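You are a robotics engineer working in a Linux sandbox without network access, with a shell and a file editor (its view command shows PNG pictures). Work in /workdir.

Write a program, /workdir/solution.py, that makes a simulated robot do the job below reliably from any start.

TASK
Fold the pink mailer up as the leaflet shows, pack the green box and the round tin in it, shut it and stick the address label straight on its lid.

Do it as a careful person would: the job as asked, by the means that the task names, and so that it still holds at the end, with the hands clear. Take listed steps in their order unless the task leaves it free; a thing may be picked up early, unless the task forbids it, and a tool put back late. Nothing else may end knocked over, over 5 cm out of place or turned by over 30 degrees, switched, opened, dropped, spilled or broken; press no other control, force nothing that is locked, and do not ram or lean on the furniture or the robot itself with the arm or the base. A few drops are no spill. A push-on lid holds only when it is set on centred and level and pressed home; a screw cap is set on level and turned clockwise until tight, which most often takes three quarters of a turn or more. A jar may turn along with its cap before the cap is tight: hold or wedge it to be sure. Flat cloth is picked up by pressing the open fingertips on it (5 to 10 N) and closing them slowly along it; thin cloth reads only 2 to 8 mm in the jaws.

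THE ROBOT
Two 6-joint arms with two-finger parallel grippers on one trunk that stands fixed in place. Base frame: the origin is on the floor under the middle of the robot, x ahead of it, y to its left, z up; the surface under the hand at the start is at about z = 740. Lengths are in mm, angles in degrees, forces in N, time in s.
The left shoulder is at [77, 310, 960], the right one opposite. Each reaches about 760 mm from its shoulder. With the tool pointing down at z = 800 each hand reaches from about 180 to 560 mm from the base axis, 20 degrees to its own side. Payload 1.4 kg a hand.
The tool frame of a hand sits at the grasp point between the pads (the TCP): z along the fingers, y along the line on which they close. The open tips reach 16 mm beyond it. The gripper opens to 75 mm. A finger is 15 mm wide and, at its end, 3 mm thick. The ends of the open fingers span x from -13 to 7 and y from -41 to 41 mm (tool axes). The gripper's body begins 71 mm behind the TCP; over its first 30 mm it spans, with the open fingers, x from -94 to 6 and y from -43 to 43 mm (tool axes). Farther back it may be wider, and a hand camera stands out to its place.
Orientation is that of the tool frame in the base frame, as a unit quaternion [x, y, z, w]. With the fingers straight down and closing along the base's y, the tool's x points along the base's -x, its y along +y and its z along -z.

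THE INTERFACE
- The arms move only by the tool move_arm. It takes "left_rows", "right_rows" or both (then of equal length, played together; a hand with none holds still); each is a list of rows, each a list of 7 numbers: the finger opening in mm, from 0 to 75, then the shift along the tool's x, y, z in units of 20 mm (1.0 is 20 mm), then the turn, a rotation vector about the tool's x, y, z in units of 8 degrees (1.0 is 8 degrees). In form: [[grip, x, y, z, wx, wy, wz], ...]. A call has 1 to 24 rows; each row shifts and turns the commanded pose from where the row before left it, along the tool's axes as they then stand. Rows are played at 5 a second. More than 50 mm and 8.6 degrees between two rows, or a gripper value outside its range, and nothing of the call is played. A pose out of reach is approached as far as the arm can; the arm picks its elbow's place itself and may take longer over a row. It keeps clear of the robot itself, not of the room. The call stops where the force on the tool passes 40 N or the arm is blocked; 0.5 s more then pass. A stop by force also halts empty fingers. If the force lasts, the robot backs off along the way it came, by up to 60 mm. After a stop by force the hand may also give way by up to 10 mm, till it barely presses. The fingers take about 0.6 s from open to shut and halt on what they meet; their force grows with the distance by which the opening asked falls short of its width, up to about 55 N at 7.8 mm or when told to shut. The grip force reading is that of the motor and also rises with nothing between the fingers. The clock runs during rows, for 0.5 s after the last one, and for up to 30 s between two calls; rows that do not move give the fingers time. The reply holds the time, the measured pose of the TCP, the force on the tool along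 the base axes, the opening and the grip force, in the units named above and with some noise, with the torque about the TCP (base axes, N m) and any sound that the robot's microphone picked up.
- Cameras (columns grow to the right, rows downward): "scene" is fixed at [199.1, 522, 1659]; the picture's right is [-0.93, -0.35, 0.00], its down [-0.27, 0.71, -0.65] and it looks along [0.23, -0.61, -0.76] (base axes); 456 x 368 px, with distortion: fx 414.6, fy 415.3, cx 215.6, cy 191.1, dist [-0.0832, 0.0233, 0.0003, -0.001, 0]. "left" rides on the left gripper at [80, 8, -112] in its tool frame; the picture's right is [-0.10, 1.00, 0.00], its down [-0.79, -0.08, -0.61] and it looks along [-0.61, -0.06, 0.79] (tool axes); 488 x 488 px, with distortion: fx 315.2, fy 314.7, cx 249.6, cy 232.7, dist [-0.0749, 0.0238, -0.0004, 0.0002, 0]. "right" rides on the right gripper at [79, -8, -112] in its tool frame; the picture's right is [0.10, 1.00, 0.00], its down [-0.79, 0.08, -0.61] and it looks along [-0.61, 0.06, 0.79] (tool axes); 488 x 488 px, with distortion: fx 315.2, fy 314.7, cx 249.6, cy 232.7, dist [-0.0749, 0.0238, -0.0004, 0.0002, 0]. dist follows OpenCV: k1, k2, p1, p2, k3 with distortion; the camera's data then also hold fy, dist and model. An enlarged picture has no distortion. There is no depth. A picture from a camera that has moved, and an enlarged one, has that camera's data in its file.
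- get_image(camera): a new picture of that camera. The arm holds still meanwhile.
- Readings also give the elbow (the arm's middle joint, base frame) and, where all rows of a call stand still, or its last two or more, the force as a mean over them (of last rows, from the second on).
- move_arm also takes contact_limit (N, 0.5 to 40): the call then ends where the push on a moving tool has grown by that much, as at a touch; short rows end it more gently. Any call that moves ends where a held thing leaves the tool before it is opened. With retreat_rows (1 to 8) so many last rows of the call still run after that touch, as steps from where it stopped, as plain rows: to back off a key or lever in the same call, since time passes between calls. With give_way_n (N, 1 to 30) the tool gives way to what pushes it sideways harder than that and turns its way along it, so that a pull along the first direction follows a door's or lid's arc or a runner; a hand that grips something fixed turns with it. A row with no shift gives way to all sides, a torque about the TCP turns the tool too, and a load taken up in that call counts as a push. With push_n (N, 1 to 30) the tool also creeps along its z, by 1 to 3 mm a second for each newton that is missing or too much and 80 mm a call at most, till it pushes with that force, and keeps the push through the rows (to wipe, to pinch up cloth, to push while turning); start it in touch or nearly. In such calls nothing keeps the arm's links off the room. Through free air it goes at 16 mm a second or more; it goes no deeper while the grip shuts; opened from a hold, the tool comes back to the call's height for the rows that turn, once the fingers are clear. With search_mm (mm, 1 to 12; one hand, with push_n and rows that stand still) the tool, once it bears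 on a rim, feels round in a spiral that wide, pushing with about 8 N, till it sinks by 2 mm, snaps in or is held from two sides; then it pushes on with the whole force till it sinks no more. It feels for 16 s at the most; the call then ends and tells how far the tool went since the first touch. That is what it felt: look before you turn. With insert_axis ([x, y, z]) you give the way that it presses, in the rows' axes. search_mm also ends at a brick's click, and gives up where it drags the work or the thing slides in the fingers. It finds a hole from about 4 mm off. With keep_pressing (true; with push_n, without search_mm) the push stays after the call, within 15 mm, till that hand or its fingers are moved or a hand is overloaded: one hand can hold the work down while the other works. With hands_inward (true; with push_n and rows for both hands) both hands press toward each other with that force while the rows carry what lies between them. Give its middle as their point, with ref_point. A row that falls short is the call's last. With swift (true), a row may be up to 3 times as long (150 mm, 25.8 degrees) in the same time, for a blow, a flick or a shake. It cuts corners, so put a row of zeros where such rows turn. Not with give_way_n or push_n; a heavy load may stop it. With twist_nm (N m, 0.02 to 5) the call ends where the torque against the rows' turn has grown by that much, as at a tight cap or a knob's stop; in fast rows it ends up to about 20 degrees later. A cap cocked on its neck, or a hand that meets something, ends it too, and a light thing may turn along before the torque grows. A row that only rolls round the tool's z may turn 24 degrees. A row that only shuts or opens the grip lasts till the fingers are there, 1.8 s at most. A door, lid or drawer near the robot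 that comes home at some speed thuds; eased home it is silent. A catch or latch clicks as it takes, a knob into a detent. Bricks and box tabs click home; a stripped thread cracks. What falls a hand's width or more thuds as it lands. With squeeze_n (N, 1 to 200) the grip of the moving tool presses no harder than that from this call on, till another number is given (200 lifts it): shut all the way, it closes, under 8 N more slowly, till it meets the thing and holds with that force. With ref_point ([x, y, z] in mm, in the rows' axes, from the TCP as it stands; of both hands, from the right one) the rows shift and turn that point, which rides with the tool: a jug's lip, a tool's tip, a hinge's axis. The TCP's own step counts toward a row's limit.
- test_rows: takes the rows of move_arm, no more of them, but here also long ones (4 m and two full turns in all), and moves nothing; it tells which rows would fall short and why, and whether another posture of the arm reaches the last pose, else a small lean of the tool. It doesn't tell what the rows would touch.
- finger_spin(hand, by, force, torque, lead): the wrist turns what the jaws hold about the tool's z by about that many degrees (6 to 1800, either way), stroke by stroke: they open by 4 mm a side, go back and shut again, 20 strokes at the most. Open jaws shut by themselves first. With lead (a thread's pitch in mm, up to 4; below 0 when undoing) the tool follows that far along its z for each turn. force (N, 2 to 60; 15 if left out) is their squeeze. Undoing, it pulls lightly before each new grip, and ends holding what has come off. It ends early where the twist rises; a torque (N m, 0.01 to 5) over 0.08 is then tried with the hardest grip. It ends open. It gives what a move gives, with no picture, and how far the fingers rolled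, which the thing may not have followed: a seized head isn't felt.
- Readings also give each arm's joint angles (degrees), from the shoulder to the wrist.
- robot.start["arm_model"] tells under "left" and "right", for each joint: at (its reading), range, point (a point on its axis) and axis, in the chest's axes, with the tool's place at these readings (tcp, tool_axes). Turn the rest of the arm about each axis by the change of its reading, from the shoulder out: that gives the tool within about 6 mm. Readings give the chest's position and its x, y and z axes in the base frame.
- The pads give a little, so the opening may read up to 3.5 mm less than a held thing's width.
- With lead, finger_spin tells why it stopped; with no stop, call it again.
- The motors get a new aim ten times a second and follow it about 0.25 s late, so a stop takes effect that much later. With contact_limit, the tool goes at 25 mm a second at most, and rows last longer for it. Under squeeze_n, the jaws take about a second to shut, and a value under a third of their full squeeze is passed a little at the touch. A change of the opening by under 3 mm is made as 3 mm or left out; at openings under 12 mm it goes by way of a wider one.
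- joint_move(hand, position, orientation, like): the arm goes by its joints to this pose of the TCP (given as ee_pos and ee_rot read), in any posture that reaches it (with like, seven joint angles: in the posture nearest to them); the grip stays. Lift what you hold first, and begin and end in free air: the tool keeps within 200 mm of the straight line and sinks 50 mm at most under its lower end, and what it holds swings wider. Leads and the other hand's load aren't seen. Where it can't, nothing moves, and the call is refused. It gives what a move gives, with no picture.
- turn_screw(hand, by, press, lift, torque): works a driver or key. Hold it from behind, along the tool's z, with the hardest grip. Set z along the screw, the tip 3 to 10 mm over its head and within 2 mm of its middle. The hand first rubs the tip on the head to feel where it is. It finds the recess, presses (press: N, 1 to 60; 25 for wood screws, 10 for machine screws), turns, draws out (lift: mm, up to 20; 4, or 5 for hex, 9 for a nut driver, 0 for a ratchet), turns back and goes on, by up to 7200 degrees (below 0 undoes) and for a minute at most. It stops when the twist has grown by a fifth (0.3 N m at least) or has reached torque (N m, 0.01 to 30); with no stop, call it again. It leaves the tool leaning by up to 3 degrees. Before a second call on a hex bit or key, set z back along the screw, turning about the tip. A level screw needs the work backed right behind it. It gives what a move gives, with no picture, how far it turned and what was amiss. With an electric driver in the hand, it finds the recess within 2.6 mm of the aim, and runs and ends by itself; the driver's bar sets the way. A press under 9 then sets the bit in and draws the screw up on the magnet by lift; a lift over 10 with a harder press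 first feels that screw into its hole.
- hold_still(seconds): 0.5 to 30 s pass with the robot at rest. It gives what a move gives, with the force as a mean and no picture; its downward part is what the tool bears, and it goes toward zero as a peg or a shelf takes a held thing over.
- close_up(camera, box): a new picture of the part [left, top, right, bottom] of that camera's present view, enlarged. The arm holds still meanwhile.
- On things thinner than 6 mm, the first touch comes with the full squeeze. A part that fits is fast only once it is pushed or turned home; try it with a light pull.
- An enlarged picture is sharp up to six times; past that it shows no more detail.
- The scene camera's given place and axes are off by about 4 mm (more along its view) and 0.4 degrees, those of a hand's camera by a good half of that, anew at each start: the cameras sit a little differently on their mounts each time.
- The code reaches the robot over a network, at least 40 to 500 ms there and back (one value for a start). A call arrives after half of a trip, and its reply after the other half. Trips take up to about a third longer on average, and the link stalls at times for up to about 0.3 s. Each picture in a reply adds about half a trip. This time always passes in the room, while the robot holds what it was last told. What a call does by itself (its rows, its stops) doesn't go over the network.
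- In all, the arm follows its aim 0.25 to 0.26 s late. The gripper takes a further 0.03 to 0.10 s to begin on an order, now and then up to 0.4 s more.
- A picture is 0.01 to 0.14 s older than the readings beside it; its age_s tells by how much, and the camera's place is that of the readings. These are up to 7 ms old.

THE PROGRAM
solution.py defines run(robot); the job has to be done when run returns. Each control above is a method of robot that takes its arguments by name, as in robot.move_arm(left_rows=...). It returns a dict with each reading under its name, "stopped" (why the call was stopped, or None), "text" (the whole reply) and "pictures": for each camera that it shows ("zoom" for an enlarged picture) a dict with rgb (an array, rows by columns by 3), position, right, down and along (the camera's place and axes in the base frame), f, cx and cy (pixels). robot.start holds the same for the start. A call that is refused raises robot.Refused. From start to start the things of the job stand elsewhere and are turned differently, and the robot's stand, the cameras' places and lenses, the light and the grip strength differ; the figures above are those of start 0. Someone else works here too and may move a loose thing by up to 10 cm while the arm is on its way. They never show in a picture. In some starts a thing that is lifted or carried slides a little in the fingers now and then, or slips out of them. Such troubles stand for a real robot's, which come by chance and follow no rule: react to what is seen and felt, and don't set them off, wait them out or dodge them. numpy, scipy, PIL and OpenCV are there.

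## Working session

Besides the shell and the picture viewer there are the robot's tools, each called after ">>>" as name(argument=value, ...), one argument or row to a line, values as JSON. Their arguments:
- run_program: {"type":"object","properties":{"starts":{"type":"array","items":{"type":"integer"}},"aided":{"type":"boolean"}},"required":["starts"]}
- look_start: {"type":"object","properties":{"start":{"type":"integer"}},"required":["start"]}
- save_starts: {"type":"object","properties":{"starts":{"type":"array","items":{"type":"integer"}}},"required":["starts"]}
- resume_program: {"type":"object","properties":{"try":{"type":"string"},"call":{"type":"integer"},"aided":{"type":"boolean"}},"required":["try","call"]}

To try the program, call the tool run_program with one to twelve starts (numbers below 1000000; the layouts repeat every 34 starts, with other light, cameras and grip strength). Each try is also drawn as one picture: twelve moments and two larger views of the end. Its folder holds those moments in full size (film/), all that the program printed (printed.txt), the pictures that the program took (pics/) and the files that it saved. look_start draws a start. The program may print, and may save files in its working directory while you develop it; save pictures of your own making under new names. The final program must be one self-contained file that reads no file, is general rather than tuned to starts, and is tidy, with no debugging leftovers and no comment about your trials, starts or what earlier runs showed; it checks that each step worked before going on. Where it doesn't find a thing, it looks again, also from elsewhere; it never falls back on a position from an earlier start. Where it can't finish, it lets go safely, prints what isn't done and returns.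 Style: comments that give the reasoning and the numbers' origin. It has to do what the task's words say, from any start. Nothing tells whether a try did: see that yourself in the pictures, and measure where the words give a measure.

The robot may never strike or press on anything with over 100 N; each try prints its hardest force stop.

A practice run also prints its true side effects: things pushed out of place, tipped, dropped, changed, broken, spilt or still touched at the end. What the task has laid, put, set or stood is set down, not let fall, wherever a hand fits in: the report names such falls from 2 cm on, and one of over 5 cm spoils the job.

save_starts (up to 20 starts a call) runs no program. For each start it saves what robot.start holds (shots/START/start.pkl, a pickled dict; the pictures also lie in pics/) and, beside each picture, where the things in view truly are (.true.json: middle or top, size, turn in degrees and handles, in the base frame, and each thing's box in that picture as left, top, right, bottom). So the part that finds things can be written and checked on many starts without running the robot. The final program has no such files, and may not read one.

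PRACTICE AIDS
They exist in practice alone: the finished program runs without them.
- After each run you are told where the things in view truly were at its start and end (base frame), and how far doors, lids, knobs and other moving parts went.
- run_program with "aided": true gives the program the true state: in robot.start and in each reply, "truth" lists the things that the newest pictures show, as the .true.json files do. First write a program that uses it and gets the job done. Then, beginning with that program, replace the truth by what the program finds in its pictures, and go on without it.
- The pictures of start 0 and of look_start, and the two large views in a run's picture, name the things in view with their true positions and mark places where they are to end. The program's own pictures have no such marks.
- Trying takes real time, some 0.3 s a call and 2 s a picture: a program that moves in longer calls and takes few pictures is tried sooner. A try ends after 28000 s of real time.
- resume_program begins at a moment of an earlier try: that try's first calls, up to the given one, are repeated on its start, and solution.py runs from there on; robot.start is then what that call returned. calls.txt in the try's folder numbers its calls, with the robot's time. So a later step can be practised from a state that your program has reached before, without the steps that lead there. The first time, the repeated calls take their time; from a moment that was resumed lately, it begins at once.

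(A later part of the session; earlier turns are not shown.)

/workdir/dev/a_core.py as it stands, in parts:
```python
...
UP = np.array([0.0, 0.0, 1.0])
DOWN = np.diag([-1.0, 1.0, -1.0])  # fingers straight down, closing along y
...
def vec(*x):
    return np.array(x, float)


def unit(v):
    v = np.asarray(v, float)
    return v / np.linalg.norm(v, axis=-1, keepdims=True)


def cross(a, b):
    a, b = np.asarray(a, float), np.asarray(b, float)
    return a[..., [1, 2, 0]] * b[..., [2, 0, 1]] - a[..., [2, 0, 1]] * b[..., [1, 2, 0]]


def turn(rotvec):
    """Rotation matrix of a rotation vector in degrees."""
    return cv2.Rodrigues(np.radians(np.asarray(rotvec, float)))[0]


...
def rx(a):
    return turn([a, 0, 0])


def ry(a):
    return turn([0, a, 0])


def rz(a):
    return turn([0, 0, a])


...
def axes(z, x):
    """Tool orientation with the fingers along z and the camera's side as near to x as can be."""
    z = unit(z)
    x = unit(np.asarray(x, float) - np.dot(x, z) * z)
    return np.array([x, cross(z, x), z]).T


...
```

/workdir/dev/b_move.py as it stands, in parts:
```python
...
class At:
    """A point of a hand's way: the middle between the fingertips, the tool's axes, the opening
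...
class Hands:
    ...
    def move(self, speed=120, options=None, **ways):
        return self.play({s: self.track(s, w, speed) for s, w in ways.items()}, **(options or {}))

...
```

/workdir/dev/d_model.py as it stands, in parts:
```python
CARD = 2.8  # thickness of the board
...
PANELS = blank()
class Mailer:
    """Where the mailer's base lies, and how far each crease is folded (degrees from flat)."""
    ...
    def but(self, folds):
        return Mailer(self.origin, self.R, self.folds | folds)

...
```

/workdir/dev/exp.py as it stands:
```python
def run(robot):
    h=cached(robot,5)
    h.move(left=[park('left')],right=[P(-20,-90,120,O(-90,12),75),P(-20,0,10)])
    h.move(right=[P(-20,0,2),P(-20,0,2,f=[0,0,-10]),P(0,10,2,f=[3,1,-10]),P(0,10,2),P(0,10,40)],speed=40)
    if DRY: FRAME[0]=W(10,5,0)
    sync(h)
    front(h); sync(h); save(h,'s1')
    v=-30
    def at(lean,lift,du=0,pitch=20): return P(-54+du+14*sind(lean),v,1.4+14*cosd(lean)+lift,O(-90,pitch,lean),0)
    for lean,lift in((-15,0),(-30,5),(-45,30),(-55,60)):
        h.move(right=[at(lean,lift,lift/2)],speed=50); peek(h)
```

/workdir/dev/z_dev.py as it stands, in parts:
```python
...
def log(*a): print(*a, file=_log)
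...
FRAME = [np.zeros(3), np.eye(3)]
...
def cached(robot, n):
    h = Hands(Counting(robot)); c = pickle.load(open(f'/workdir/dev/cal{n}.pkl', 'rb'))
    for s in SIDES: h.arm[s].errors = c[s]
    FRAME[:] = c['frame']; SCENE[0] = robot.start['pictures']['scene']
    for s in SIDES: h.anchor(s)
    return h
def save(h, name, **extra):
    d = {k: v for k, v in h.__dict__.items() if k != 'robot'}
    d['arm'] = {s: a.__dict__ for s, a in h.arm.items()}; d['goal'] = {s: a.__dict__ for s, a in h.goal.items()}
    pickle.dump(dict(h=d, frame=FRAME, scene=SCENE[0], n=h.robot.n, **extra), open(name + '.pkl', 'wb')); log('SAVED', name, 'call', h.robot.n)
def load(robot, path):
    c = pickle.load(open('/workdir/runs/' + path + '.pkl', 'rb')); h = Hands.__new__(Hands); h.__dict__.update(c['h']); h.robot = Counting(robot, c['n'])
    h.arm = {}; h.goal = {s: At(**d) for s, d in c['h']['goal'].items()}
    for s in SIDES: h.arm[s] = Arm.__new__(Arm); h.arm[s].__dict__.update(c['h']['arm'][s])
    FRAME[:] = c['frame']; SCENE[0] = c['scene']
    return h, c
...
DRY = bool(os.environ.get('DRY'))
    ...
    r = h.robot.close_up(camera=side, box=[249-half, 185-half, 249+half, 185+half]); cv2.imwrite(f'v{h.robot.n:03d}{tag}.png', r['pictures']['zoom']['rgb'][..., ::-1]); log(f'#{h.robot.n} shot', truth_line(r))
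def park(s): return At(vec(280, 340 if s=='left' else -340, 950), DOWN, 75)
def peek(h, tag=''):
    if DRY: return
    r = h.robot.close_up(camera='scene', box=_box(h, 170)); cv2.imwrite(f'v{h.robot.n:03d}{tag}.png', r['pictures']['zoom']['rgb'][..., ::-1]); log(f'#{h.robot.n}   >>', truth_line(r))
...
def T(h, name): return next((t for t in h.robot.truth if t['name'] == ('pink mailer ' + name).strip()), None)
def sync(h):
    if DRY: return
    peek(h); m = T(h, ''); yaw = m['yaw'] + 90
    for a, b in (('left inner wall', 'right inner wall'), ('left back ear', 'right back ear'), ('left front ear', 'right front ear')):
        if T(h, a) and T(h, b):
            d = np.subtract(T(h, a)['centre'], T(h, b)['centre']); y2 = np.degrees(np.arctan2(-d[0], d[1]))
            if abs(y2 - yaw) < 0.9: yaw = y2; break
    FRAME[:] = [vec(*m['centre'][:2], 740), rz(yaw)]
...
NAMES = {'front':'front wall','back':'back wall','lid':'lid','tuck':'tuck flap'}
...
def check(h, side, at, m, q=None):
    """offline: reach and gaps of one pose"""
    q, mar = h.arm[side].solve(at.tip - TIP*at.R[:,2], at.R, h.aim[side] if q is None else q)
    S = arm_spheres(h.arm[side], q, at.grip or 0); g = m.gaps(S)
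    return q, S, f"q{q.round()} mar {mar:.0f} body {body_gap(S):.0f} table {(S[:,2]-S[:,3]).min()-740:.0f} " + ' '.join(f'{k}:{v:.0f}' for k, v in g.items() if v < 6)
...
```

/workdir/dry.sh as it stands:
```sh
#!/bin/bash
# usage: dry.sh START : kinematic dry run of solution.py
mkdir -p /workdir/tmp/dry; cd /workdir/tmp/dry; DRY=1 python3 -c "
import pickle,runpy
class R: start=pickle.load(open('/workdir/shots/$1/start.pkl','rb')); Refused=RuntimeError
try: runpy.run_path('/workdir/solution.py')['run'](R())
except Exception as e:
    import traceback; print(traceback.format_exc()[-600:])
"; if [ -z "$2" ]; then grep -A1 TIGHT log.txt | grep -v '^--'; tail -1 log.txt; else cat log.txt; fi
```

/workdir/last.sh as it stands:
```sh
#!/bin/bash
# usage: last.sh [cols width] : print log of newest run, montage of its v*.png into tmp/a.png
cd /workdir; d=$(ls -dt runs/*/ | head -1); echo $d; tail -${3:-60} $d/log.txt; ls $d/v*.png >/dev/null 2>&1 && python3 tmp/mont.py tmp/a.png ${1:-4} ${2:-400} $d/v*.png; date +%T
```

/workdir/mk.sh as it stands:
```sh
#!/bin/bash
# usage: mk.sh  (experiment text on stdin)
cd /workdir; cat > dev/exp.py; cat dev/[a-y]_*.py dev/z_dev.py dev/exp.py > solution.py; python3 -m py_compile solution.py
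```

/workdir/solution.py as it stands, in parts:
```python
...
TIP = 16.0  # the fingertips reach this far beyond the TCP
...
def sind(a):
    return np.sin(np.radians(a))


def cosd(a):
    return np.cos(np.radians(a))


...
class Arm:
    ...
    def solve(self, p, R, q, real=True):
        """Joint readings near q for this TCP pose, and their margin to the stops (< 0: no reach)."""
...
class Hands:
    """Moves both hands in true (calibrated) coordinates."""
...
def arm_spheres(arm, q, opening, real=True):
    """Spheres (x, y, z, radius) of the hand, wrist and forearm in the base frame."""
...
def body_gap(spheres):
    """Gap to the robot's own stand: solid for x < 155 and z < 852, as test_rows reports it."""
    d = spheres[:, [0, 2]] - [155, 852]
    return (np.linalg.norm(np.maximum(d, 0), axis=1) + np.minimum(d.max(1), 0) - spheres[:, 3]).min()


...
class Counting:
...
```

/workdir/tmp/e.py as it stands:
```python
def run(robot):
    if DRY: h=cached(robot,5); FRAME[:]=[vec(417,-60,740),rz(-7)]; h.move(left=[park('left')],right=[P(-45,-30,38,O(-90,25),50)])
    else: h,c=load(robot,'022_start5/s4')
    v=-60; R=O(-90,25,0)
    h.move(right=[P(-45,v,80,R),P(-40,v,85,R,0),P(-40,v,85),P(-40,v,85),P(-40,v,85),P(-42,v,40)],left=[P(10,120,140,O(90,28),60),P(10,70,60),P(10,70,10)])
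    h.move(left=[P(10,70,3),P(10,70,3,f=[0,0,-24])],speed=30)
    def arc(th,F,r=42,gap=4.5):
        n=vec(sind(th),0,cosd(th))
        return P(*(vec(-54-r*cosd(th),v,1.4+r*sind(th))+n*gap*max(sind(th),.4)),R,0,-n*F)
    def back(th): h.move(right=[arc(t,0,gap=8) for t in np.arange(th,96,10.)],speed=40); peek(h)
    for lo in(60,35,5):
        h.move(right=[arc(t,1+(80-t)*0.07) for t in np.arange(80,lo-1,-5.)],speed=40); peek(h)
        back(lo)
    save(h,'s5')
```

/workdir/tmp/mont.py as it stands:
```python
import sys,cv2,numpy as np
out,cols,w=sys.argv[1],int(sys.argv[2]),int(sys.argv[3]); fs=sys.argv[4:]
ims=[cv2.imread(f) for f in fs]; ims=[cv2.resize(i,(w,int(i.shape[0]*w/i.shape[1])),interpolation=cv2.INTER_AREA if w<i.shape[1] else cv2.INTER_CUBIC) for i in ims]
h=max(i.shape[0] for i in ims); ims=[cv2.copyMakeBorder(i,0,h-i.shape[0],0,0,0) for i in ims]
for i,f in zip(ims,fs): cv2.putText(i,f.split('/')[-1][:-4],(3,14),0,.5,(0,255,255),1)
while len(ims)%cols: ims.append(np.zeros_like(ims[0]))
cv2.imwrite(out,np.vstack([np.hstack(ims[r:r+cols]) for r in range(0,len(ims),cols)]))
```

View /workdir/tmp/a.png

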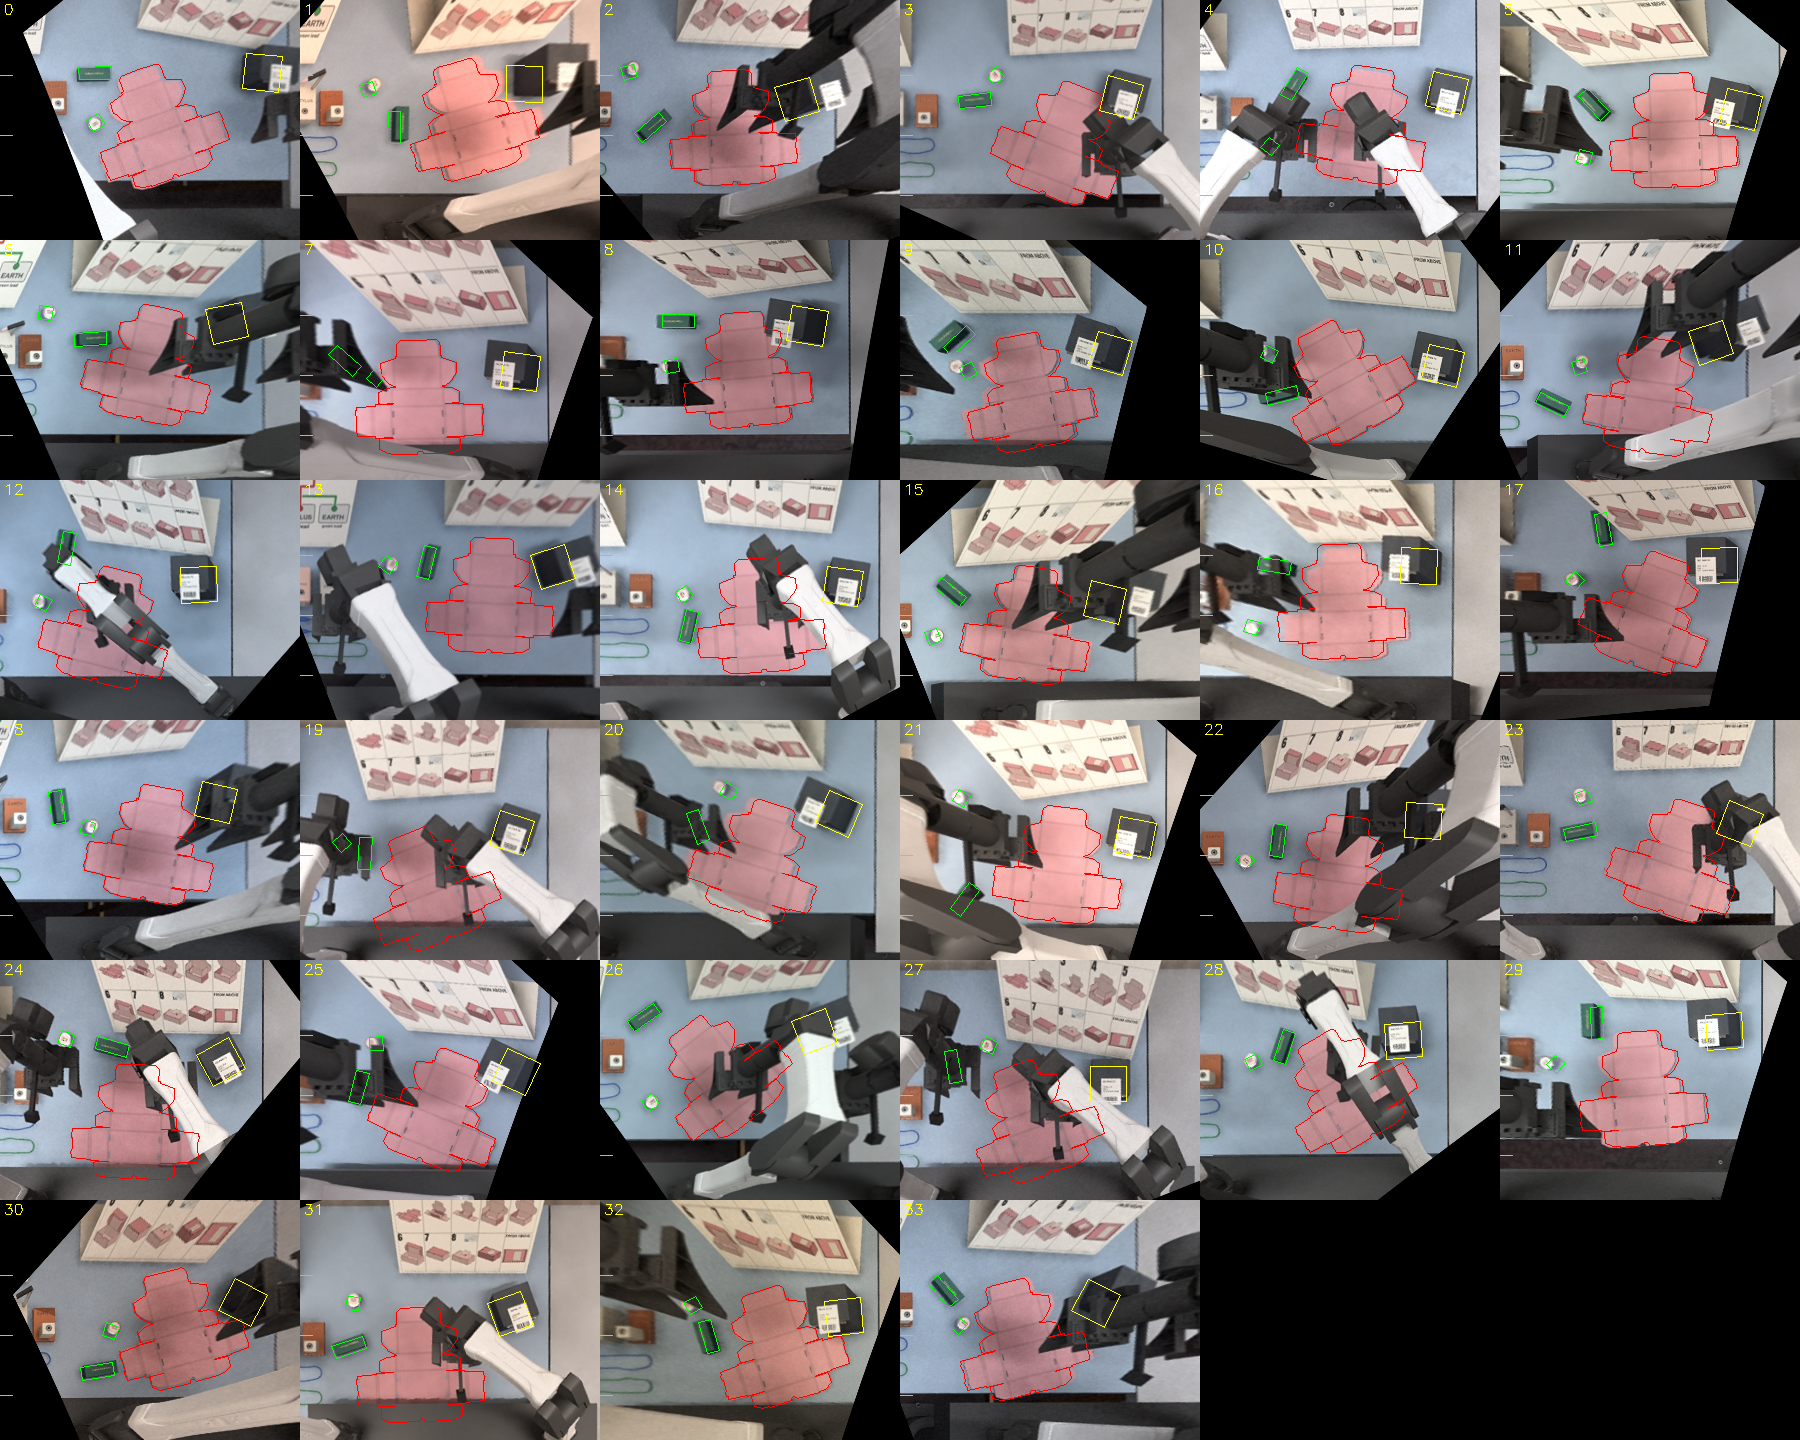

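```bash
cd /workdir; cat > dev/h_fold.py <<'E'


def held(az, pitch=0.0, lean=0.0):
    """A hand's orientation in the mailer's axes: its camera's side faces the bearing az, its top
    is tipped by pitch towards that side, and the whole leans by lean towards az + 90."""
    return rz(az) @ rx(-lean) @ ry(pitch) @ DOWN @ rz(180)


class Job:
    def __init__(self, hands, mailer):
        self.hands, self.mailer = hands, mailer

    def at(self, point, R=None, grip=None, push=(0, 0, 0), twist=(0, 0, 0)):
        """A way point given in the mailer's axes."""
        M = self.mailer.R
        return At(self.mailer.at(*point), None if R is None else M @ R, grip, M @ push, M @ twist)

    def pinch(self, side, panel, inner, edge, pitch, lean=48, press=24, squeeze=14):
        """Starts a crease with one hand. One fingertip presses the base at `inner`, the other
        squeezes the panel's edge at `edge`, and the hand leans over the first fingertip, so that
        friction lifts the edge."""
        hinge, out = PANELS[panel][1:3]
        axis, inner = cross(out, UP), vec(*inner, CARD)
        start = self.mailer.folds[panel]

        def rim(angle):
            return hinge + turn(axis * angle) @ (vec(*edge, CARD / 2) - hinge)

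        across = unit((rim(start) - inner) * [1, 1, 0])
        x = cross(UP, across) * np.sign(out[0]) * (1 if side == "left" else -1)
        upright = turn(axis * -1.5) @ held(np.degrees(np.arctan2(x[1], x[0])), pitch)
        above = rim(start)[2] - 0.3  # how far up the outer finger the edge lies
        middle = inner + 37.5 * across
        hold = vec(0, 0, -press)
        self.hands.move(**{side: [self.at(middle + [0, 0, above + 25], upright, 75), self.at(middle + [0, 0, 8])]},
                        options=dict(squeeze_n=200))
        down = self.at(middle - [0, 0, 5], upright, 75, hold, cross(-25 * across, hold))
        self.hands.move(**{side: [self.at(middle - [0, 0, 7]), down]}, speed=40)
        tight = np.linalg.norm((rim(start) - inner)[:2]) - 14
        self.hands.move(**{side: [At(down.tip, down.R, tight, down.push, down.twist)] * 4}, options=dict(squeeze_n=squeeze))
        way = []
        for angle in np.arange(start + 2, 135, 4.0):
            span = rim(angle) - inner
            flat = np.hypot(span @ out, span[2])
            tilt = np.degrees(np.arctan2(span[2], span @ out) - np.arcsin((above - 1.2) / flat))
            if tilt > lean:
                break
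            Q = turn(axis * tilt)
            width = span @ (Q @ across)
            middle = inner + Q @ across * width / 2
            lift = 2 * turn(axis * angle) @ UP
            way.append(self.at(middle - [0, 0, 2], Q @ upright, width - 16, hold, cross(inner - middle, hold) + cross(span, lift)))
        self.hands.move(**{side: way}, speed=40)
        self.note()
        last = way[-1]
        self.hands.move(**{side: [At(last.tip, last.R, 75, last.push, last.twist)] * 2 + [
            At(last.tip + [0, 0, 5], last.R), At(last.tip + [0, 0, 45], self.mailer.R @ upright)]}, options=dict(squeeze_n=200))

    def note(self):
        pass
E
cat >> dev/z_dev.py <<'E'
def _look(self):
    h = self.hands
    if not DRY:
        sync(h); folds = dict(self.mailer.folds)
        for k, n in NAMES.items():
            if T(h, n): folds[k] = T(h, n)['now']
        self.mailer = Mailer(FRAME[0], FRAME[1], folds)
    else: FRAME[:] = self.mailer.origin, self.mailer.R
Job.look = _look
Job.note = lambda self: peek(self.hands)
def job(robot, n=5):
    h = cached(robot, n); return Job(h, Mailer(*FRAME))
def keep(j, name): save(j.hands, name, mailer=j.mailer.__dict__, extra={k: v for k, v in j.__dict__.items() if k not in ('hands', 'mailer')})
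def back(robot, path):
    h, c = load(robot, path); j = Job(h, Mailer(**c['mailer'])); j.__dict__.update(c['extra']); return j
def expect(j, **f):
    if DRY: j.mailer = j.mailer.but({k.replace('_', ' '): v for k, v in f.items()})
E
./mk.sh <<'E'
def run(robot):
    j=job(robot); h=j.hands
    h.move(right=[park('right')],left=[j.at((70,140,120),held(90,5),75)])
    for k in range(2):
        j.pinch('left','back',(41,79) if k==0 else (37,79),(109.7,97),3); expect(j,back=25+5*k); j.look(); keep(j,f's{k}')
E
./dry.sh 5 all | cut -c1-150
```

```text
#1 r [ -68.  -258.3  210. ] q [ -6.  -3. 111.  71.  95.  -9.] l [ 70. 140. 120.] q [ 39.  34.  82.  56.  86. -46.]
#2 l [77.3 88.5 10.8] q [ 43.  55.  71.  47.  87. -27.]
#3 l [77.3 88.5 -2.2] q [ 43.  63.  75.  39.  88. -28.]
#4 l [77.3 88.5 -2.2] q [ 43.  63.  75.  39.  88. -28.]
#5 l [62.4 87.2 23.9] q [ 60.  45. 119.  -0. 116. -18.]
#6 l [62.4 87.2 68.9] q [ 44.  48.  70.  55.  87. -26.]
SAVED s0 call 6
#7 l [73.2 88.7 10.8] q [ 43.  54.  72.  47.  87. -27.]
#8 l [73.2 88.7 -2.2] q [ 43.  63.  76.  39.  88. -27.]
#9 l [73.2 88.7 -2.2] q [ 43.  63.  76.  39.  88. -27.]
#10 l [55.7 86.2 20.1] q [ 61.  45. 119.   1. 115. -16.]
#11 l [55.7 86.2 65.1] q [ 45.  47.  72.  54.  87. -25.]
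SAVED s1 call 11
```

```bash
cd /workdir; ./mk.sh <<'E'
def run(robot):
    j=job(robot); h=j.hands
    h.move(right=[park('right')],left=[j.at((70,140,120),held(90,5),75)])
    j.pinch('left','back',(41,79),(109.7,97),3,lean=62); expect(j,back=25); j.look(); keep(j,'s0')
E
./dry.sh 5 all | cut -c1-150
```

```text
#1 r [ -68.  -258.3  210. ] q [ -6.  -3. 111.  71.  95.  -9.] l [ 70. 140. 120.] q [ 39.  34.  82.  56.  86. -46.]
#2 l [77.3 88.5 10.8] q [ 43.  55.  71.  47.  87. -27.]
#3 l [77.3 88.5 -2.2] q [ 43.  63.  75.  39.  88. -28.]
#4 l [77.3 88.5 -2.2] q [ 43.  63.  75.  39.  88. -28.]
    TIGHT body 4 arms 99
#5 l [55.3 86.9 27.2] q [ 65.  49. 126. -18. 127. -21.]
    TIGHT body 4 arms 99
#6 l [55.3 86.9 72.2] q [ 45.  47.  72.  55.  87. -25.]
SAVED s0 call 6
```

```bash
cd /workdir; sed -i 's/lean=62/lean=54/' dev/exp.py; ./mk.sh < <(cat dev/exp.py | tee tmp/e.py >/dev/null; cat tmp/e.py) ; ./dry.sh 5 | cut -c1-150; tail -4 solution.py
```

```text
SAVED s0 call 6
def run(robot):
    j=job(robot); h=j.hands
    h.move(right=[park('right')],left=[j.at((70,140,120),held(90,5),75)])
    j.pinch('left','back',(41,79),(109.7,97),3,lean=54); expect(j,back=25); j.look(); keep(j,'s0')
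```

>>> run_program(
  starts=[5],
  aided=true,
)

```text
start 5: the program ran to its end; ended at 25 s after 10 calls; force stops 0; side effects: none; picture: runs/026_start5/film.png
truly, at the start (base frame, mm): pink mailer middle [338.0, -79.0, 741.0], turned -88.0 degrees; green box middle [502.0, 187.0, 749.0], turned -137.0 degrees; pink mailer inside top [342.0, -79.0, 743.0], turned -88.0 degrees; round tin middle [325.0, 218.0, 748.0], turned -100.0 degrees; address label middle [443.0, -295.0, 815.0], turned -103.0 degrees; pink mailer left front ear middle [252.0, 26.0, 741.0], turned to -0.0 degrees (shut 90.0, open 0.0); pink mailer left wall top middle [332.0, 70.0, 741.0], turned to 0.0 degrees (shut 90.0, open 0.0); pink mailer left inner wall middle [331.0, 102.0, 741.0], turned to 0.0 degrees (shut 90.0, open 0.0); pink mailer left outer wall middle [333.0, 38.0, 741.0], turned to -0.0 degrees (shut 90.0, open 0.0); pink mailer right front ear middle [260.0, -191.0, 741.0], turned to -0.0 degrees (shut 90.0, open 0.0); pink mailer right outer wall middle [342.0, -197.0, 741.0], turned to -0.0 degrees (shut 90.0, open 0.0); pink mailer front wall middle [255.0, -82.0, 741.0], turned to 0.0 degrees (shut 90.0, open 0.0); pink mailer right wall top middle [343.0, -229.0, 741.0], turned to 0.0 degrees (shut 90.0, open 0.0); pink mailer left back ear middle [415.0, 32.0, 741.0], turned to 0.0 degrees (shut 90.0, open 0.0); pink mailer right inner wall middle [344.0, -261.0, 741.0], turned to 0.0 degrees (shut 90.0, open 0.0); pink mailer right back ear middle [423.0, -185.0, 741.0], turned to 0.0 degrees (shut 90.0, open 0.0)
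truly, at the end (base frame, mm): pink mailer middle [333.0, -85.0, 742.0], turned -84.0 degrees; green box middle [502.0, 187.0, 749.0], turned -137.0 degrees; pink mailer inside top [337.0, -84.0, 743.0], turned -84.0 degrees; round tin middle [325.0, 218.0, 748.0], turned -100.0 degrees; address label middle [443.0, -295.0, 815.0], turned -103.0 degrees; pink mailer left back ear middle [402.0, 31.0, 751.0], turned to 8.5 degrees (shut 90.0, open 0.0); pink mailer left lid wing middle [485.0, 29.0, 766.0], turned to -0.0 degrees (shut 90.0, open 0.0); pink mailer left outer wall middle [321.0, 32.0, 742.0], turned to 0.2 degrees (shut 90.0, open 0.0); pink mailer back wall middle [415.0, -76.0, 748.0], turned to 13.2 degrees (shut 90.0, open 0.0); pink mailer left wall top middle [318.0, 64.0, 742.0], turned to -0.0 degrees (shut 90.0, open 0.0); pink mailer lid middle [494.0, -68.0, 766.0], turned to -0.4 degrees (shut 90.0, open 0.0); pink mailer left inner wall middle [315.0, 96.0, 742.0], turned to -0.0 degrees (shut 90.0, open 0.0); pink mailer left front ear middle [241.0, 15.0, 742.0], turned to 1.3 degrees (shut 90.0, open 0.0); pink mailer tuck flap middle [570.0, -61.0, 784.0], turned to -0.0 degrees (shut 90.0, open 0.0); pink mailer front wall middle [251.0, -93.0, 742.0], turned to 0.3 degrees (shut 90.0, open 0.0); pink mailer right back ear middle [425.0, -185.0, 748.0], turned to -0.0 degrees (shut 90.0, open 0.0)
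truly, parts that move: pink mailer left front ear turns from 90 (shut) to 0 (open) degrees: -0 at the start, -0 to 1.4 on the way, 1.3 at the end; pink mailer left wall top turns from 90 (shut) to 0 (open) degrees: 0 at the start, 0 to 0 on the way, -0 at the end; pink mailer left inner wall turns from 90 (shut) to 0 (open) degrees: 0 at the start, 0 to 0 on the way, -0 at the end; pink mailer left outer wall turns from 90 (shut) to 0 (open) degrees: -0 at the start, -0 to 1.3 on the way, 0.2 at the end; pink mailer right front ear turns from 90 (shut) to 0 (open) degrees: -0 at the start, -0 to -0 on the way, -0 at the end; pink mailer right outer wall turns from 90 (shut) to 0 (open) degrees: -0 at the start, -0 to -0 on the way, -0 at the end; pink mailer front wall turns from 90 (shut) to 0 (open) degrees: 0 at the start, 0 to 0.3 on the way, 0.3 at the end; pink mailer right wall top turns from 90 (shut) to 0 (open) degrees: 0 at the start, 0 to 0 on the way, 0 at the end
```

```bash
cd /workdir; ./last.sh 2 500 24
```

```text
runs/026_start5/
#3 5.2 R at [ -67.8 -255.   209.3] d [ 0.2  3.3 -0.7] r [0.1 0.2 0.4] F [ 1.9 -0.6  0. ] w 75.0 g 0.1 
#3 5.2 L at [ 70.7 140.4 121.9] d [0.7 0.4 1.9] r [ 0.  -0.   0.1] F [ 1.3 -2.3  0.6] w 75.0 g 0.0 
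#4 7.0 L at [77.8 87.3 14.9] d [ 0.5 -1.2  4.1] r [-0.4 -0.1 -0.1] F [-0.7  1.9  2.4] w 75.0 g 0.0 
#5 10.0 L at [76.8 87.4 -3.1] d [-0.4 -1.1 -0.9] r [-0.3 -0.   0. ] F [ 2.6 -2.4 23.6] w 75.0 g 0.1 
#6 16.2 L at [74.9 86.4 -2.7] d [-2.3 -2.1 -0.5] r [-0.4  0.4 -0.1] F [-0.9  1.3 22.8] w 71.1 g 10.4 
#7 20.2 L at [59.5 86.  16.8] d [-1.2 -1.2 -8.1] r [-0.5  2.1 -0.8] F [ 2.7 -1.7 18.1] w 52.9 g 4.8 
#8   >> M[335.0, -82.0, 743.0] 4.0 tilt 1 Lbe=22 Lo=1 B=42 Lfe=1
#9 25.2 L at [60.5 87.  71.8] d [-0.2 -0.1  1.9] r [-0.4 -0.3 -0.1] F [-7.1  7.1 -0.5] w 74.6 g 0.1 
#10   >> M[333.0, -85.0, 742.0] 6.0 tilt 0 Lbe=8 B=13 Lfe=1
SAVED s0 call 10
12:22:11
```

View /workdir/tmp/a.png

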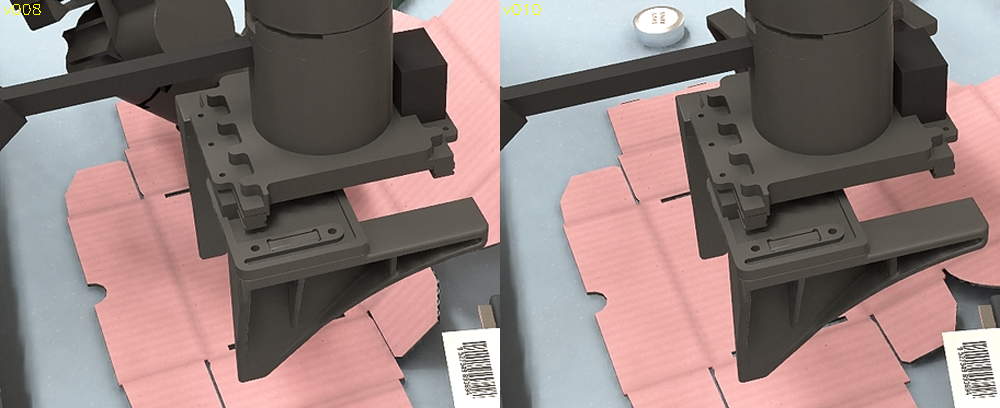

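```bash
cd /workdir; ./mk.sh <<'E'
E
cat > tmp/t.py <<'E'
import os; os.environ['DRY']='1'; os.chdir('/workdir/tmp/dry')
exec(open('/workdir/solution.py').read())
st=pickle.load(open('/workdir/shots/5/start.pkl','rb'))
class R: start=st; Refused=RuntimeError
h=Hands(Counting(R()))
def grip(m,th,d,v,p,g): return At(m.at(54+d*cosd(th),v,1.4+d*sind(th)), m.R@held(90,p,90-th), g)
for d,v,p in((82,66,45),(100,57,60),(100,55,70),(115,55,50),(130,45,45),(110,55,85)):
    print('d,v,p',d,v,p)
    for x,y,a,ths in((345,0,0,(30,45,60,90,120,135)),(260,90,0,(25,40)),(385,-132,-2,(40,)),(287,158,-14,(30,40)),(380,54,38,(40,)),(308,-15,-21,(40,)),(350,-115,15,(40,))):
        q=vec(30,30,80,30,90,0); out=[]
        for th in ths:
            m=Mailer((x,y,740),rz(a),{'back':th}); at=grip(m,th,d,v,p,30 if th<50 else 3)
            q,mar=h.arm['left'].solve(at.tip-TIP*at.R[:,2],at.R,q); S=arm_spheres(h.arm['left'],q,at.grip)
            out.append(f"{th}:m{mar:.0f} b{min(body_gap(S),99):.0f} t{(S[:,2]-S[:,3]).min()-740:.0f}")
        print('   ',x,y,a,' | '.join(out))
E
python3 tmp/t.py
```

```text
d,v,p 82 66 45
    345 0 0 30:m11 b82 t26 | 45:m35 b99 t45 | 60:m42 b99 t69 | 90:m47 b99 t81 | 120:m34 b99 t69 | 135:m18 b99 t55
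    260 90 0 25:m-28 b-9 t19 | 40:m8 b59 t39
    385 -132 -2 40:m46 b99 t39
    287 158 -14 30:m9 b89 t26 | 40:m6 b99 t39
    380 54 38 40:m16 b64 t39
    308 -15 -21 40:m34 b99 t39
    350 -115 15 40:m34 b88 t39
d,v,p 100 57 60
    345 0 0 30:m13 b99 t30 | 45:m36 b99 t49 | 60:m40 b99 t64 | 90:m32 b99 t76 | 120:m23 b99 t64 | 135:m19 b99 t49
    260 90 0 25:m-13 b31 t23 | 40:m16 b76 t43
    385 -132 -2 40:m40 b99 t43
    287 158 -14 30:m-15 b99 t30 | 40:m-17 b99 t43
    380 54 38 40:m-2 b52 t43
    308 -15 -21 40:m29 b99 t43
    350 -115 15 40:m21 b95 t43
d,v,p 100 55 70
    345 0 0 30:m11 b99 t16 | 45:m30 b99 t30 | 60:m28 b99 t40 | 90:m22 b99 t48 | 120:m15 b99 t40 | 135:m12 b99 t30
    260 90 0 25:m-4 b55 t11 | 40:m18 b87 t25
    385 -132 -2 40:m34 b99 t25
    287 158 -14 30:m-62 b99 t16 | 40:m-53 b99 t25
    380 54 38 40:m-14 b39 t25
    308 -15 -21 40:m17 b99 t25
    350 -115 15 40:m11 b96 t25
d,v,p 115 55 50
    345 0 0 30:m19 b99 t42 | 45:m42 b99 t68 | 60:m47 b99 t97 | 90:m42 b99 t114 | 120:m31 b99 t97 | 135:m26 b99 t78
    260 90 0 25:m-12 b29 t33 | 40:m15 b88 t60
    385 -132 -2 40:m50 b99 t60
    287 158 -14 30:m9 b99 t42 | 40:m6 b99 t60
    380 54 38 40:m18 b85 t60
    308 -15 -21 40:m34 b99 t60
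    350 -115 15 40:m36 b99 t60
d,v,p 130 45 45
    345 0 0 30:m25 b99 t50 | 45:m46 b99 t79 | 60:m52 b99 t110 | 90:m48 b99 t129 | 120:m35 b99 t110 | 135:m24 b99 t89
    260 90 0 25:m-7 b38 t39 | 40:m17 b99 t70
    385 -132 -2 40:m52 b99 t70
    287 158 -14 30:m18 b99 t50 | 40:m15 b99 t70
    380 54 38 40:m26 b99 t70
    308 -15 -21 40:m36 b99 t70
    350 -115 15 40:m46 b99 t70
d,v,p 110 55 85
    345 0 0 30:m8 b99 t1 | 45:m12 b99 t9 | 60:m12 b99 t14 | 90:m10 b99 t19 | 120:m8 b99 t14 | 135:m7 b96 t9
    260 90 0 25:m-31 b99 t-1 | 40:m-32 b99 t6
    385 -132 -2 40:m23 b99 t6
    287 158 -14 30:m-21 b99 t1 | 40:m-22 b99 t6
    380 54 38 40:m-27 b47 t6
    308 -15 -21 40:m-16 b99 t6
    350 -115 15 40:m-2 b99 t6
```

```bash
cd /workdir; python3 - <<'E'
s=open('dev/h_fold.py').read()
a=s.index("        tight = np.linalg.norm"); 
s=s[:a]+'''        self.hands.move(**{side: [At(down.tip, down.R, 45, down.push, down.twist)] * 4}, options=dict(squeeze_n=squeeze))
        way = []
        for angle in np.arange(start + 2, 135, 4.0):
            span = rim(angle) - inner
            flat = np.hypot(span @ out, span[2])
            tilt = np.degrees(np.arctan2(span[2], span @ out) - np.arcsin((above - 1.2) / flat))
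            if tilt > lean:
                break
            Q = turn(axis * tilt)
            middle = inner + Q @ across * (span @ (Q @ across)) / 2
            lift = 2 * turn(axis * angle) @ UP
            way.append(self.at(middle - [0, 0, 2], Q @ upright, 30, hold, cross(inner - middle, hold) + cross(span, lift)))
        self.hands.move(**{side: way}, speed=40)
        self.note()
        last = way[-1]
        return [At(last.tip, last.R, 75, last.push, last.twist)] * 2 + [
            At(last.tip + [0, 0, 5], last.R), At(last.tip + [0, 0, 45], self.mailer.R @ upright)]

    def on_lid(self, back, lid, grip, out=0.0, push=(0, 0, 0)):
        """The left hand astride the lid, 72 mm above its crease, when the back wall and the lid
        stand at these angles to the table; drawn back along its fingers by `out`."""
        R = held(90, 45, 90 - lid)
        point = vec(54 + 58 * cosd(back) + 72 * cosd(lid), 45, 1.4 + 58 * sind(back) + 72 * sind(lid))
        return self.at(point - out * R[:, 2], R, grip, push)

    def on_front(self, angle, grip, press=0.0, v=-40, pitch=25):
        """The right hand's fingertips 14 mm above the front crease, the wall at this angle."""
        return self.at((-54 - 14 * cosd(angle), v, 1.4 + 14 * sind(angle)), held(-90, pitch, angle - 90), grip, (0, 0, -press))

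    def note(self):
        pass
'''
open('dev/h_fold.py','w').write(s)
s=open('dev/z_dev.py').read()
s=s.replace("def park(s): return At(vec(280, 340 if s=='left' else -340, 950), DOWN, 75)","def park(s): return At(vec(250, 430 if s=='left' else -480, 950), DOWN, 75)")
s+='''
def gaps(j, side, ats, folds={}):
    q = j.hands.aim[side]
    for at in ats:
        q, S, t = check(j.hands, side, at, j.mailer.but(folds), q); log('   chk', t)
'''
open('dev/z_dev.py','w').write(s)
E
./mk.sh <<'E'
def run(robot):
    j=job(robot); h=j.hands
    h.move(left=[j.on_lid(45,45,60,130)],right=[j.at((70,-120,140),held(-90,5),75)])
    away=j.pinch('right','back',(41,-79),(109.7,-97),3,lean=48); expect(j,back=40); j.look(); keep(j,'s0')
    th=j.mailer.folds['back']
    h.move(left=[j.on_lid(th,th,60,90),j.on_lid(th,th,60)]); j.note()
    h.move(left=[j.on_lid(th,th,0)]*3,options=dict(squeeze_n=200)); j.note()
    h.move(right=away,options=dict(squeeze_n=200)); j.look()
    h.move(left=[j.on_lid(36,48,0)],right=[j.at((-60,-60,100),held(-90,10),75)]); j.look(); keep(j,'s1')
E
./dry.sh 5 all | cut -c1-150
```

```text
#1 l [ 80.9 136.9 158.3] q [ 34.  -2. 147. -30.  74. -61.] r [  70. -120.  140.] q [ 23.  23.  95.  58.  90. -72.]
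#2 r [ 77.3 -88.5  10.8] q [ 27.  42.  97.  39.  91. -53.]
#3 r [ 77.3 -88.5  -2.2] q [ 27.  49. 100.  30.  90. -53.]
#4 r [ 77.3 -88.5  -2.2] q [ 27.  49. 100.  30.  90. -53.]
#5 r [ 62.4 -87.2  23.9] q [ 41.  33. 151. -23. 110. -46.]
SAVED s0 call 5
#6 l [153.6  45.   85. ] q [ 40.  34. 127. -49.  81. -60.]
#7 l [153.6  45.   85. ] q [ 40.  34. 127. -49.  81. -60.]
    TIGHT body 48 arms 4
#8 r [ 62.4 -87.2  68.9] q [ 28.  33.  97.  47.  91. -52.]
    TIGHT body 85 arms 7
#9 l [149.1  45.   89. ] q [ 39.  31. 123. -37.  77. -56.] r [-60. -60. 100.] q [ 41.   6. 126.  40.  86. -53.]
SAVED s1 call 9
```

```bash
cd /workdir; sed -i 's/held(90,p,90-th)/held(90,p,th-90)/; s/q=vec(30,30,80,30,90,0); out=\[\]/out=[]/; s/q,mar=h.arm\[.left.\].solve(at.tip-TIP\*at.R\[:,2\],at.R,q)/q,mar=max((h.arm["left"].solve(at.tip-TIP*at.R[:,2],at.R,vec(*q0)) for q0 in((30,30,80,30,90,0),(0,60,60,60,60,-40),(0,60,60,60,120,40),(40,40,120,-30,90,0))),key=lambda r:r[1])/' tmp/t.py; sed -i 's/R = held(90, 45, 90 - lid)/R = held(90, 45, lid - 90)/' dev/h_fold.py; python3 tmp/t.py
```

```text
d,v,p 82 66 45
    345 0 0 30:m-72 b99 t31 | 45:m-24 b99 t45 | 60:m13 b99 t69 | 90:m47 b99 t81 | 120:m24 b99 t69 | 135:m11 b64 t55
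    260 90 0 25:m-11 b99 t14 | 40:m-9 b99 t39
    385 -132 -2 40:m-84 b99 t38
    287 158 -14 30:m-56 b99 t32 | 40:m-21 b99 t40
    380 54 38 40:m25 b99 t39
    308 -15 -21 40:m-62 b99 t38
    350 -115 15 40:m25 b99 t39
d,v,p 100 57 60
    345 0 0 30:m-31 b99 t36 | 45:m-7 b99 t49 | 60:m23 b99 t64 | 90:m32 b99 t76 | 120:m20 b99 t64 | 135:m5 b51 t49
    260 90 0 25:m-42 b99 t4 | 40:m-7 b99 t43
    385 -132 -2 40:m-41 b99 t40
    287 158 -14 30:m-51 b99 t32 | 40:m-22 b99 t47
    380 54 38 40:m18 b99 t43
    308 -15 -21 40:m-73 b99 t47
    350 -115 15 40:m19 b99 t43
d,v,p 100 55 70
    345 0 0 30:m-20 b99 t20 | 45:m12 b99 t30 | 60:m15 b99 t40 | 90:m22 b99 t48 | 120:m20 b96 t40 | 135:m-6 b34 t30
    260 90 0 25:m-26 b99 t-8 | 40:m-3 b99 t25
    385 -132 -2 40:m-17 b99 t25
    287 158 -14 30:m-39 b99 t17 | 40:m-16 b99 t28
    380 54 38 40:m17 b99 t25
    308 -15 -21 40:m-55 b99 t31
    350 -115 15 40:m21 b99 t25
d,v,p 115 55 50
    345 0 0 30:m-60 b99 t43 | 45:m-37 b99 t66 | 60:m10 b99 t97 | 90:m42 b99 t114 | 120:m22 b99 t97 | 135:m7 b51 t78
    260 90 0 25:m-28 b99 t28 | 40:m-17 b99 t60
    385 -132 -2 40:m-99 b99 t55
    287 158 -14 30:m-75 b99 t47 | 40:m-40 b99 t60
    380 54 38 40:m22 b99 t60
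    308 -15 -21 40:m-94 b99 t57
    350 -115 15 40:m22 b99 t60
d,v,p 130 45 45
    345 0 0 30:m-103 b99 t50 | 45:m-36 b99 t76 | 60:m-6 b99 t110 | 90:m48 b99 t129 | 120:m25 b99 t110 | 135:m9 b50 t89
    260 90 0 25:m-51 b99 t39 | 40:m-28 b99 t70
    385 -132 -2 40:m-120 b99 t62
    287 158 -14 30:m-77 b99 t51 | 40:m-56 b99 t69
    380 54 38 40:m25 b99 t70
    308 -15 -21 40:m-105 b99 t61
    350 -115 15 40:m-20 b99 t68
d,v,p 110 55 85
    345 0 0 30:m2 b99 t2 | 45:m4 b99 t9 | 60:m6 b99 t14 | 90:m10 b99 t19 | 120:m-3 b68 t14 | 135:m-25 b21 t9
    260 90 0 25:m-25 b99 t-26 | 40:m-11 b99 t6
    385 -132 -2 40:m14 b99 t6
    287 158 -14 30:m-22 b99 t0 | 40:m-10 b99 t9
    380 54 38 40:m-5 b99 t6
    308 -15 -21 40:m-35 b99 t13
    350 -115 15 40:m15 b99 t6
```

```bash
cd /workdir; cat > tmp/t.py <<'E'
import os; os.environ['DRY']='1'; os.chdir('/workdir/tmp/dry')
exec(open('/workdir/solution.py').read())
st=pickle.load(open('/workdir/shots/5/start.pkl','rb'))
class R: start=st; Refused=RuntimeError
h=Hands(Counting(R()))
LAY=[]
for i in range(34):
    T_={}
    for cc in ['scene','left','right']:
        for t in json.load(open(f'/workdir/shots/{i}/pics/000_{cc}.true.json'))['things']: T_[t['name']]=t
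    t=T_['pink mailer']; LAY.append((*t['centre'][:2],t['yaw']+90))
def best(s,at):
    sg=1 if s=='left' else -1
    return max((h.arm[s].solve(at.tip-TIP*at.R[:,2],at.R,vec(*q0)) for q0 in((30*sg,30,80,30,90,0),(10*sg,60,60,60,60,-40*sg))),key=lambda r:r[1])
E
cp tmp/t.py tmp/pre.py; cat >> tmp/t.py <<'E'
for d,v,p in((82,66,45),(100,57,60),(115,55,50),(100,62,40),(110,55,30)):
    out=[]
    for x,y,a in LAY:
        m=Mailer((x,y,740),rz(a),{'back':42})
        for thh in range(45,125,5):
            at=At(m.at(54+d*cosd(42),v,1.4+d*sind(42)), m.R@held(90,p,thh-90), 60)
            if best('left',at)[1]>6: break
        out.append(thh)
    print(d,v,p,*out)
E
python3 tmp/t.py
```

```text
82 66 45 45 45 60 75 75 55 80 50 55 45 45 55 75 80 50 65 65 80 75 45 75 60 55 75 45 75 45 45 45 60 45 45 45 45
100 57 60 45 45 55 80 70 45 80 50 45 45 45 50 120 70 45 65 60 85 75 45 75 50 55 75 45 80 45 45 45 50 45 45 45 45
115 55 50 45 45 65 80 80 60 85 55 60 45 45 60 80 85 50 70 70 85 80 45 80 60 60 80 50 80 45 45 45 60 45 50 45 50
100 62 40 45 55 65 80 80 65 80 55 60 45 45 60 75 90 60 70 70 85 80 45 75 65 60 80 50 75 45 45 45 65 50 50 45 50
110 55 30 60 70 70 85 85 75 85 60 70 55 45 65 75 100 70 70 75 85 85 45 80 70 65 90 55 75 50 45 45 70 65 55 45 60
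```

```bash
cd /workdir; cp tmp/pre.py tmp/t.py; cat >> tmp/t.py <<'E'
for x,y,a in((350,0,0),(350,60,0),(350,-80,10)):
  for v,p in((-30,10),(-45,25),(-60,35),(-70,45),(-75,52)):
    out=[]
    for name,lean,g,tip in(('pinch35',35,60,(-40-30*cosd(35),v,3+30*sind(35))),('pinch48',48,55,(-40-28*cosd(48),v,3+28*sind(48))),('over',45,3,(-54+10,v,11.4))):
        m=Mailer((x,y,740),rz(a)); at=At(m.at(*tip),m.R@held(-90,p,lean),g); q,mar=best('right',at); S=arm_spheres(h.arm['right'],q,g)
        for th in range(90,20,-2):
            gp=m.but({'back':th}).gaps(S)
            if min(gp[k] for k in('back','lid','tuck','right wing','left wing','right back ear'))>0: break
        out.append(f"{name}: lid<{th} m{mar:.0f} t{(S[20:,2]-S[20:,3]).min()-740:.0f}")
    print(x,y,a,'v,p',v,p,' | '.join(out))
E
python3 tmp/t.py
```

```text
350 0 0 v,p -30 10 pinch35: lid<62 m18 t25 | pinch48: lid<40 m-4 t19 | over: lid<36 m-2 t28
350 0 0 v,p -45 25 pinch35: lid<60 m34 t24 | pinch48: lid<40 m13 t19 | over: lid<36 m15 t27
350 0 0 v,p -60 35 pinch35: lid<60 m41 t22 | pinch48: lid<40 m22 t17 | over: lid<36 m24 t26
350 0 0 v,p -70 45 pinch35: lid<62 m34 t20 | pinch48: lid<78 m30 t15 | over: lid<38 m31 t18
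350 0 0 v,p -75 52 pinch35: lid<90 m28 t15 | pinch48: lid<80 m25 t12 | over: lid<70 m26 t5
350 60 0 v,p -30 10 pinch35: lid<64 m12 t25 | pinch48: lid<44 m-8 t20 | over: lid<40 m-10 t28
350 60 0 v,p -45 25 pinch35: lid<62 m34 t24 | pinch48: lid<42 m11 t19 | over: lid<38 m13 t27
350 60 0 v,p -60 35 pinch35: lid<64 m40 t22 | pinch48: lid<42 m26 t17 | over: lid<38 m28 t26
350 60 0 v,p -70 45 pinch35: lid<66 m33 t20 | pinch48: lid<44 m27 t15 | over: lid<40 m28 t18
350 60 0 v,p -75 52 pinch35: lid<90 m28 t15 | pinch48: lid<80 m22 t12 | over: lid<70 m23 t5
350 -80 10 v,p -30 10 pinch35: lid<58 m17 t25 | pinch48: lid<36 m-3 t19 | over: lid<32 m-1 t28
350 -80 10 v,p -45 25 pinch35: lid<56 m22 t24 | pinch48: lid<36 m2 t19 | over: lid<32 m5 t27
350 -80 10 v,p -60 35 pinch35: lid<56 m23 t22 | pinch48: lid<36 m4 t17 | over: lid<30 m6 t26
350 -80 10 v,p -70 45 pinch35: lid<90 m22 t20 | pinch48: lid<78 m5 t15 | over: lid<70 m7 t18
350 -80 10 v,p -75 52 pinch35: lid<90 m21 t15 | pinch48: lid<80 m5 t12 | over: lid<70 m6 t5
```

```bash
cd /workdir; cp tmp/pre.py tmp/t.py; cat >> tmp/t.py <<'E'
for p,thh in((45,84),(50,84),(45,75),(30,84)):
    out=[]
    for x,y,a in LAY:
        m=Mailer((x,y,740),rz(a)); mm=[]
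        for th in(0,25,50):
            R=held(90,p,thh-90); tip=vec(54+151*cosd(th),88,4+151*sind(th)); ny=R[:,1]*np.sign(R[0,1])
            at=At(m.at(*(tip-ny*25)), m.R@R, 50); mm.append(best('left',at)[1])
        out.append(int(min(mm)))
    print(p,thh,*out)
E
python3 tmp/t.py
```

```text
45 84 48 48 33 -9 -10 44 -16 31 43 43 45 39 7 -25 44 22 32 -25 -10 32 12 40 34 -15 40 11 49 39 51 40 50 33 53 42
50 84 44 44 35 -10 -9 40 -14 28 38 38 40 37 4 -15 39 21 35 -23 -11 29 13 37 33 -12 37 9 45 35 48 38 46 30 49 37
45 75 43 43 17 -38 -31 30 -44 23 29 39 44 24 -5 -53 37 8 9 -52 -39 39 -27 24 20 -37 30 -16 44 41 45 24 44 27 46 34
30 84 45 38 27 -12 -22 29 -18 34 32 43 57 32 15 -44 36 22 22 -24 -16 42 0 30 30 -24 38 14 51 49 55 30 42 37 53 39
```

```bash
cd /workdir; cat >> dev/h_fold.py <<'E'

    def hold_base(self, side, u, v, pitch=15, press=22, grip=75):
        R = held(90 if side == "left" else -90, pitch)
        return [self.at((u, v, 60), R, grip), self.at((u, v, 12))], [self.at((u, v, -3)), self.at((u, v, -2), push=(0, 0, -press))]
E
./mk.sh <<'E'
def wing(j,th,d=151,v=88,s=0,thh=84,g=50,f=0,gap=0,p=45):
    R=held(90,p,thh-90); w=vec(cosd(th),0,sind(th)); n=vec(-sind(th),0,cosd(th))
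    ny=R[:,1]*np.sign(R[0,1]); up=cross(ny,[0,1,0]); up*=np.sign(up[2])
    e=vec(54,v,0)+d*w
    return j.at(e+ny*(gap-g/2)+up*(3.9-s),R,g,-f*w+min(f,1)*(0.4+0.02*min(th,40))*n)
def run(robot):
    j=job(robot); h=j.hands
    a,b=j.hold_base('right',-22,-5)
    w=wing(j,0,gap=12); hi=At(w.tip+[0,0,50],w.R,50)
    h.move(right=a,left=[hi]); h.move(right=b,speed=40)
    h.move(left=[wing(j,0,gap=12,s=4)],speed=50); j.note(); keep(j,'s0')
    h.move(left=[wing(j,0,gap=0,s=2),wing(j,0,s=2,f=3.5)],speed=25); j.note()
    for t0,t1 in((2,10),(12,24),(26,44)):
        h.move(left=[wing(j,t,s=2,f=3.5) for t in range(t0,t1+1,2)],speed=40); j.note()
    keep(j,'s1')
E
./dry.sh 5 all | cut -c1-150
```

```text
#1 r [-22.  -5.  12.] q [ 43.  27. 122.  19.  83. -51.] l [192.5  88.   55.2] q [ 22.  55.  68.  34.  47. -53.]
#2 r [-22.  -5.  -2.] q [ 43.  35. 125.  18.  83. -51.]
#3 l [192.1  88.    1.3] q [ 22.  60.  71.  26.  47. -53.]
SAVED s0 call 3
#4 l [180.3  88.    4.5] q [ 24.  58.  76.  28.  45. -52.]
#5 l [178.   88.   30.7] q [ 24.  54.  77.  31.  46. -51.]
#6 l [167.3  88.   65.9] q [ 24.  49.  79.  34.  46. -51.]
#7 l [138.   88.  109.4] q [ 26.  39.  86.  36.  47. -49.]
SAVED s1 call 7
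```

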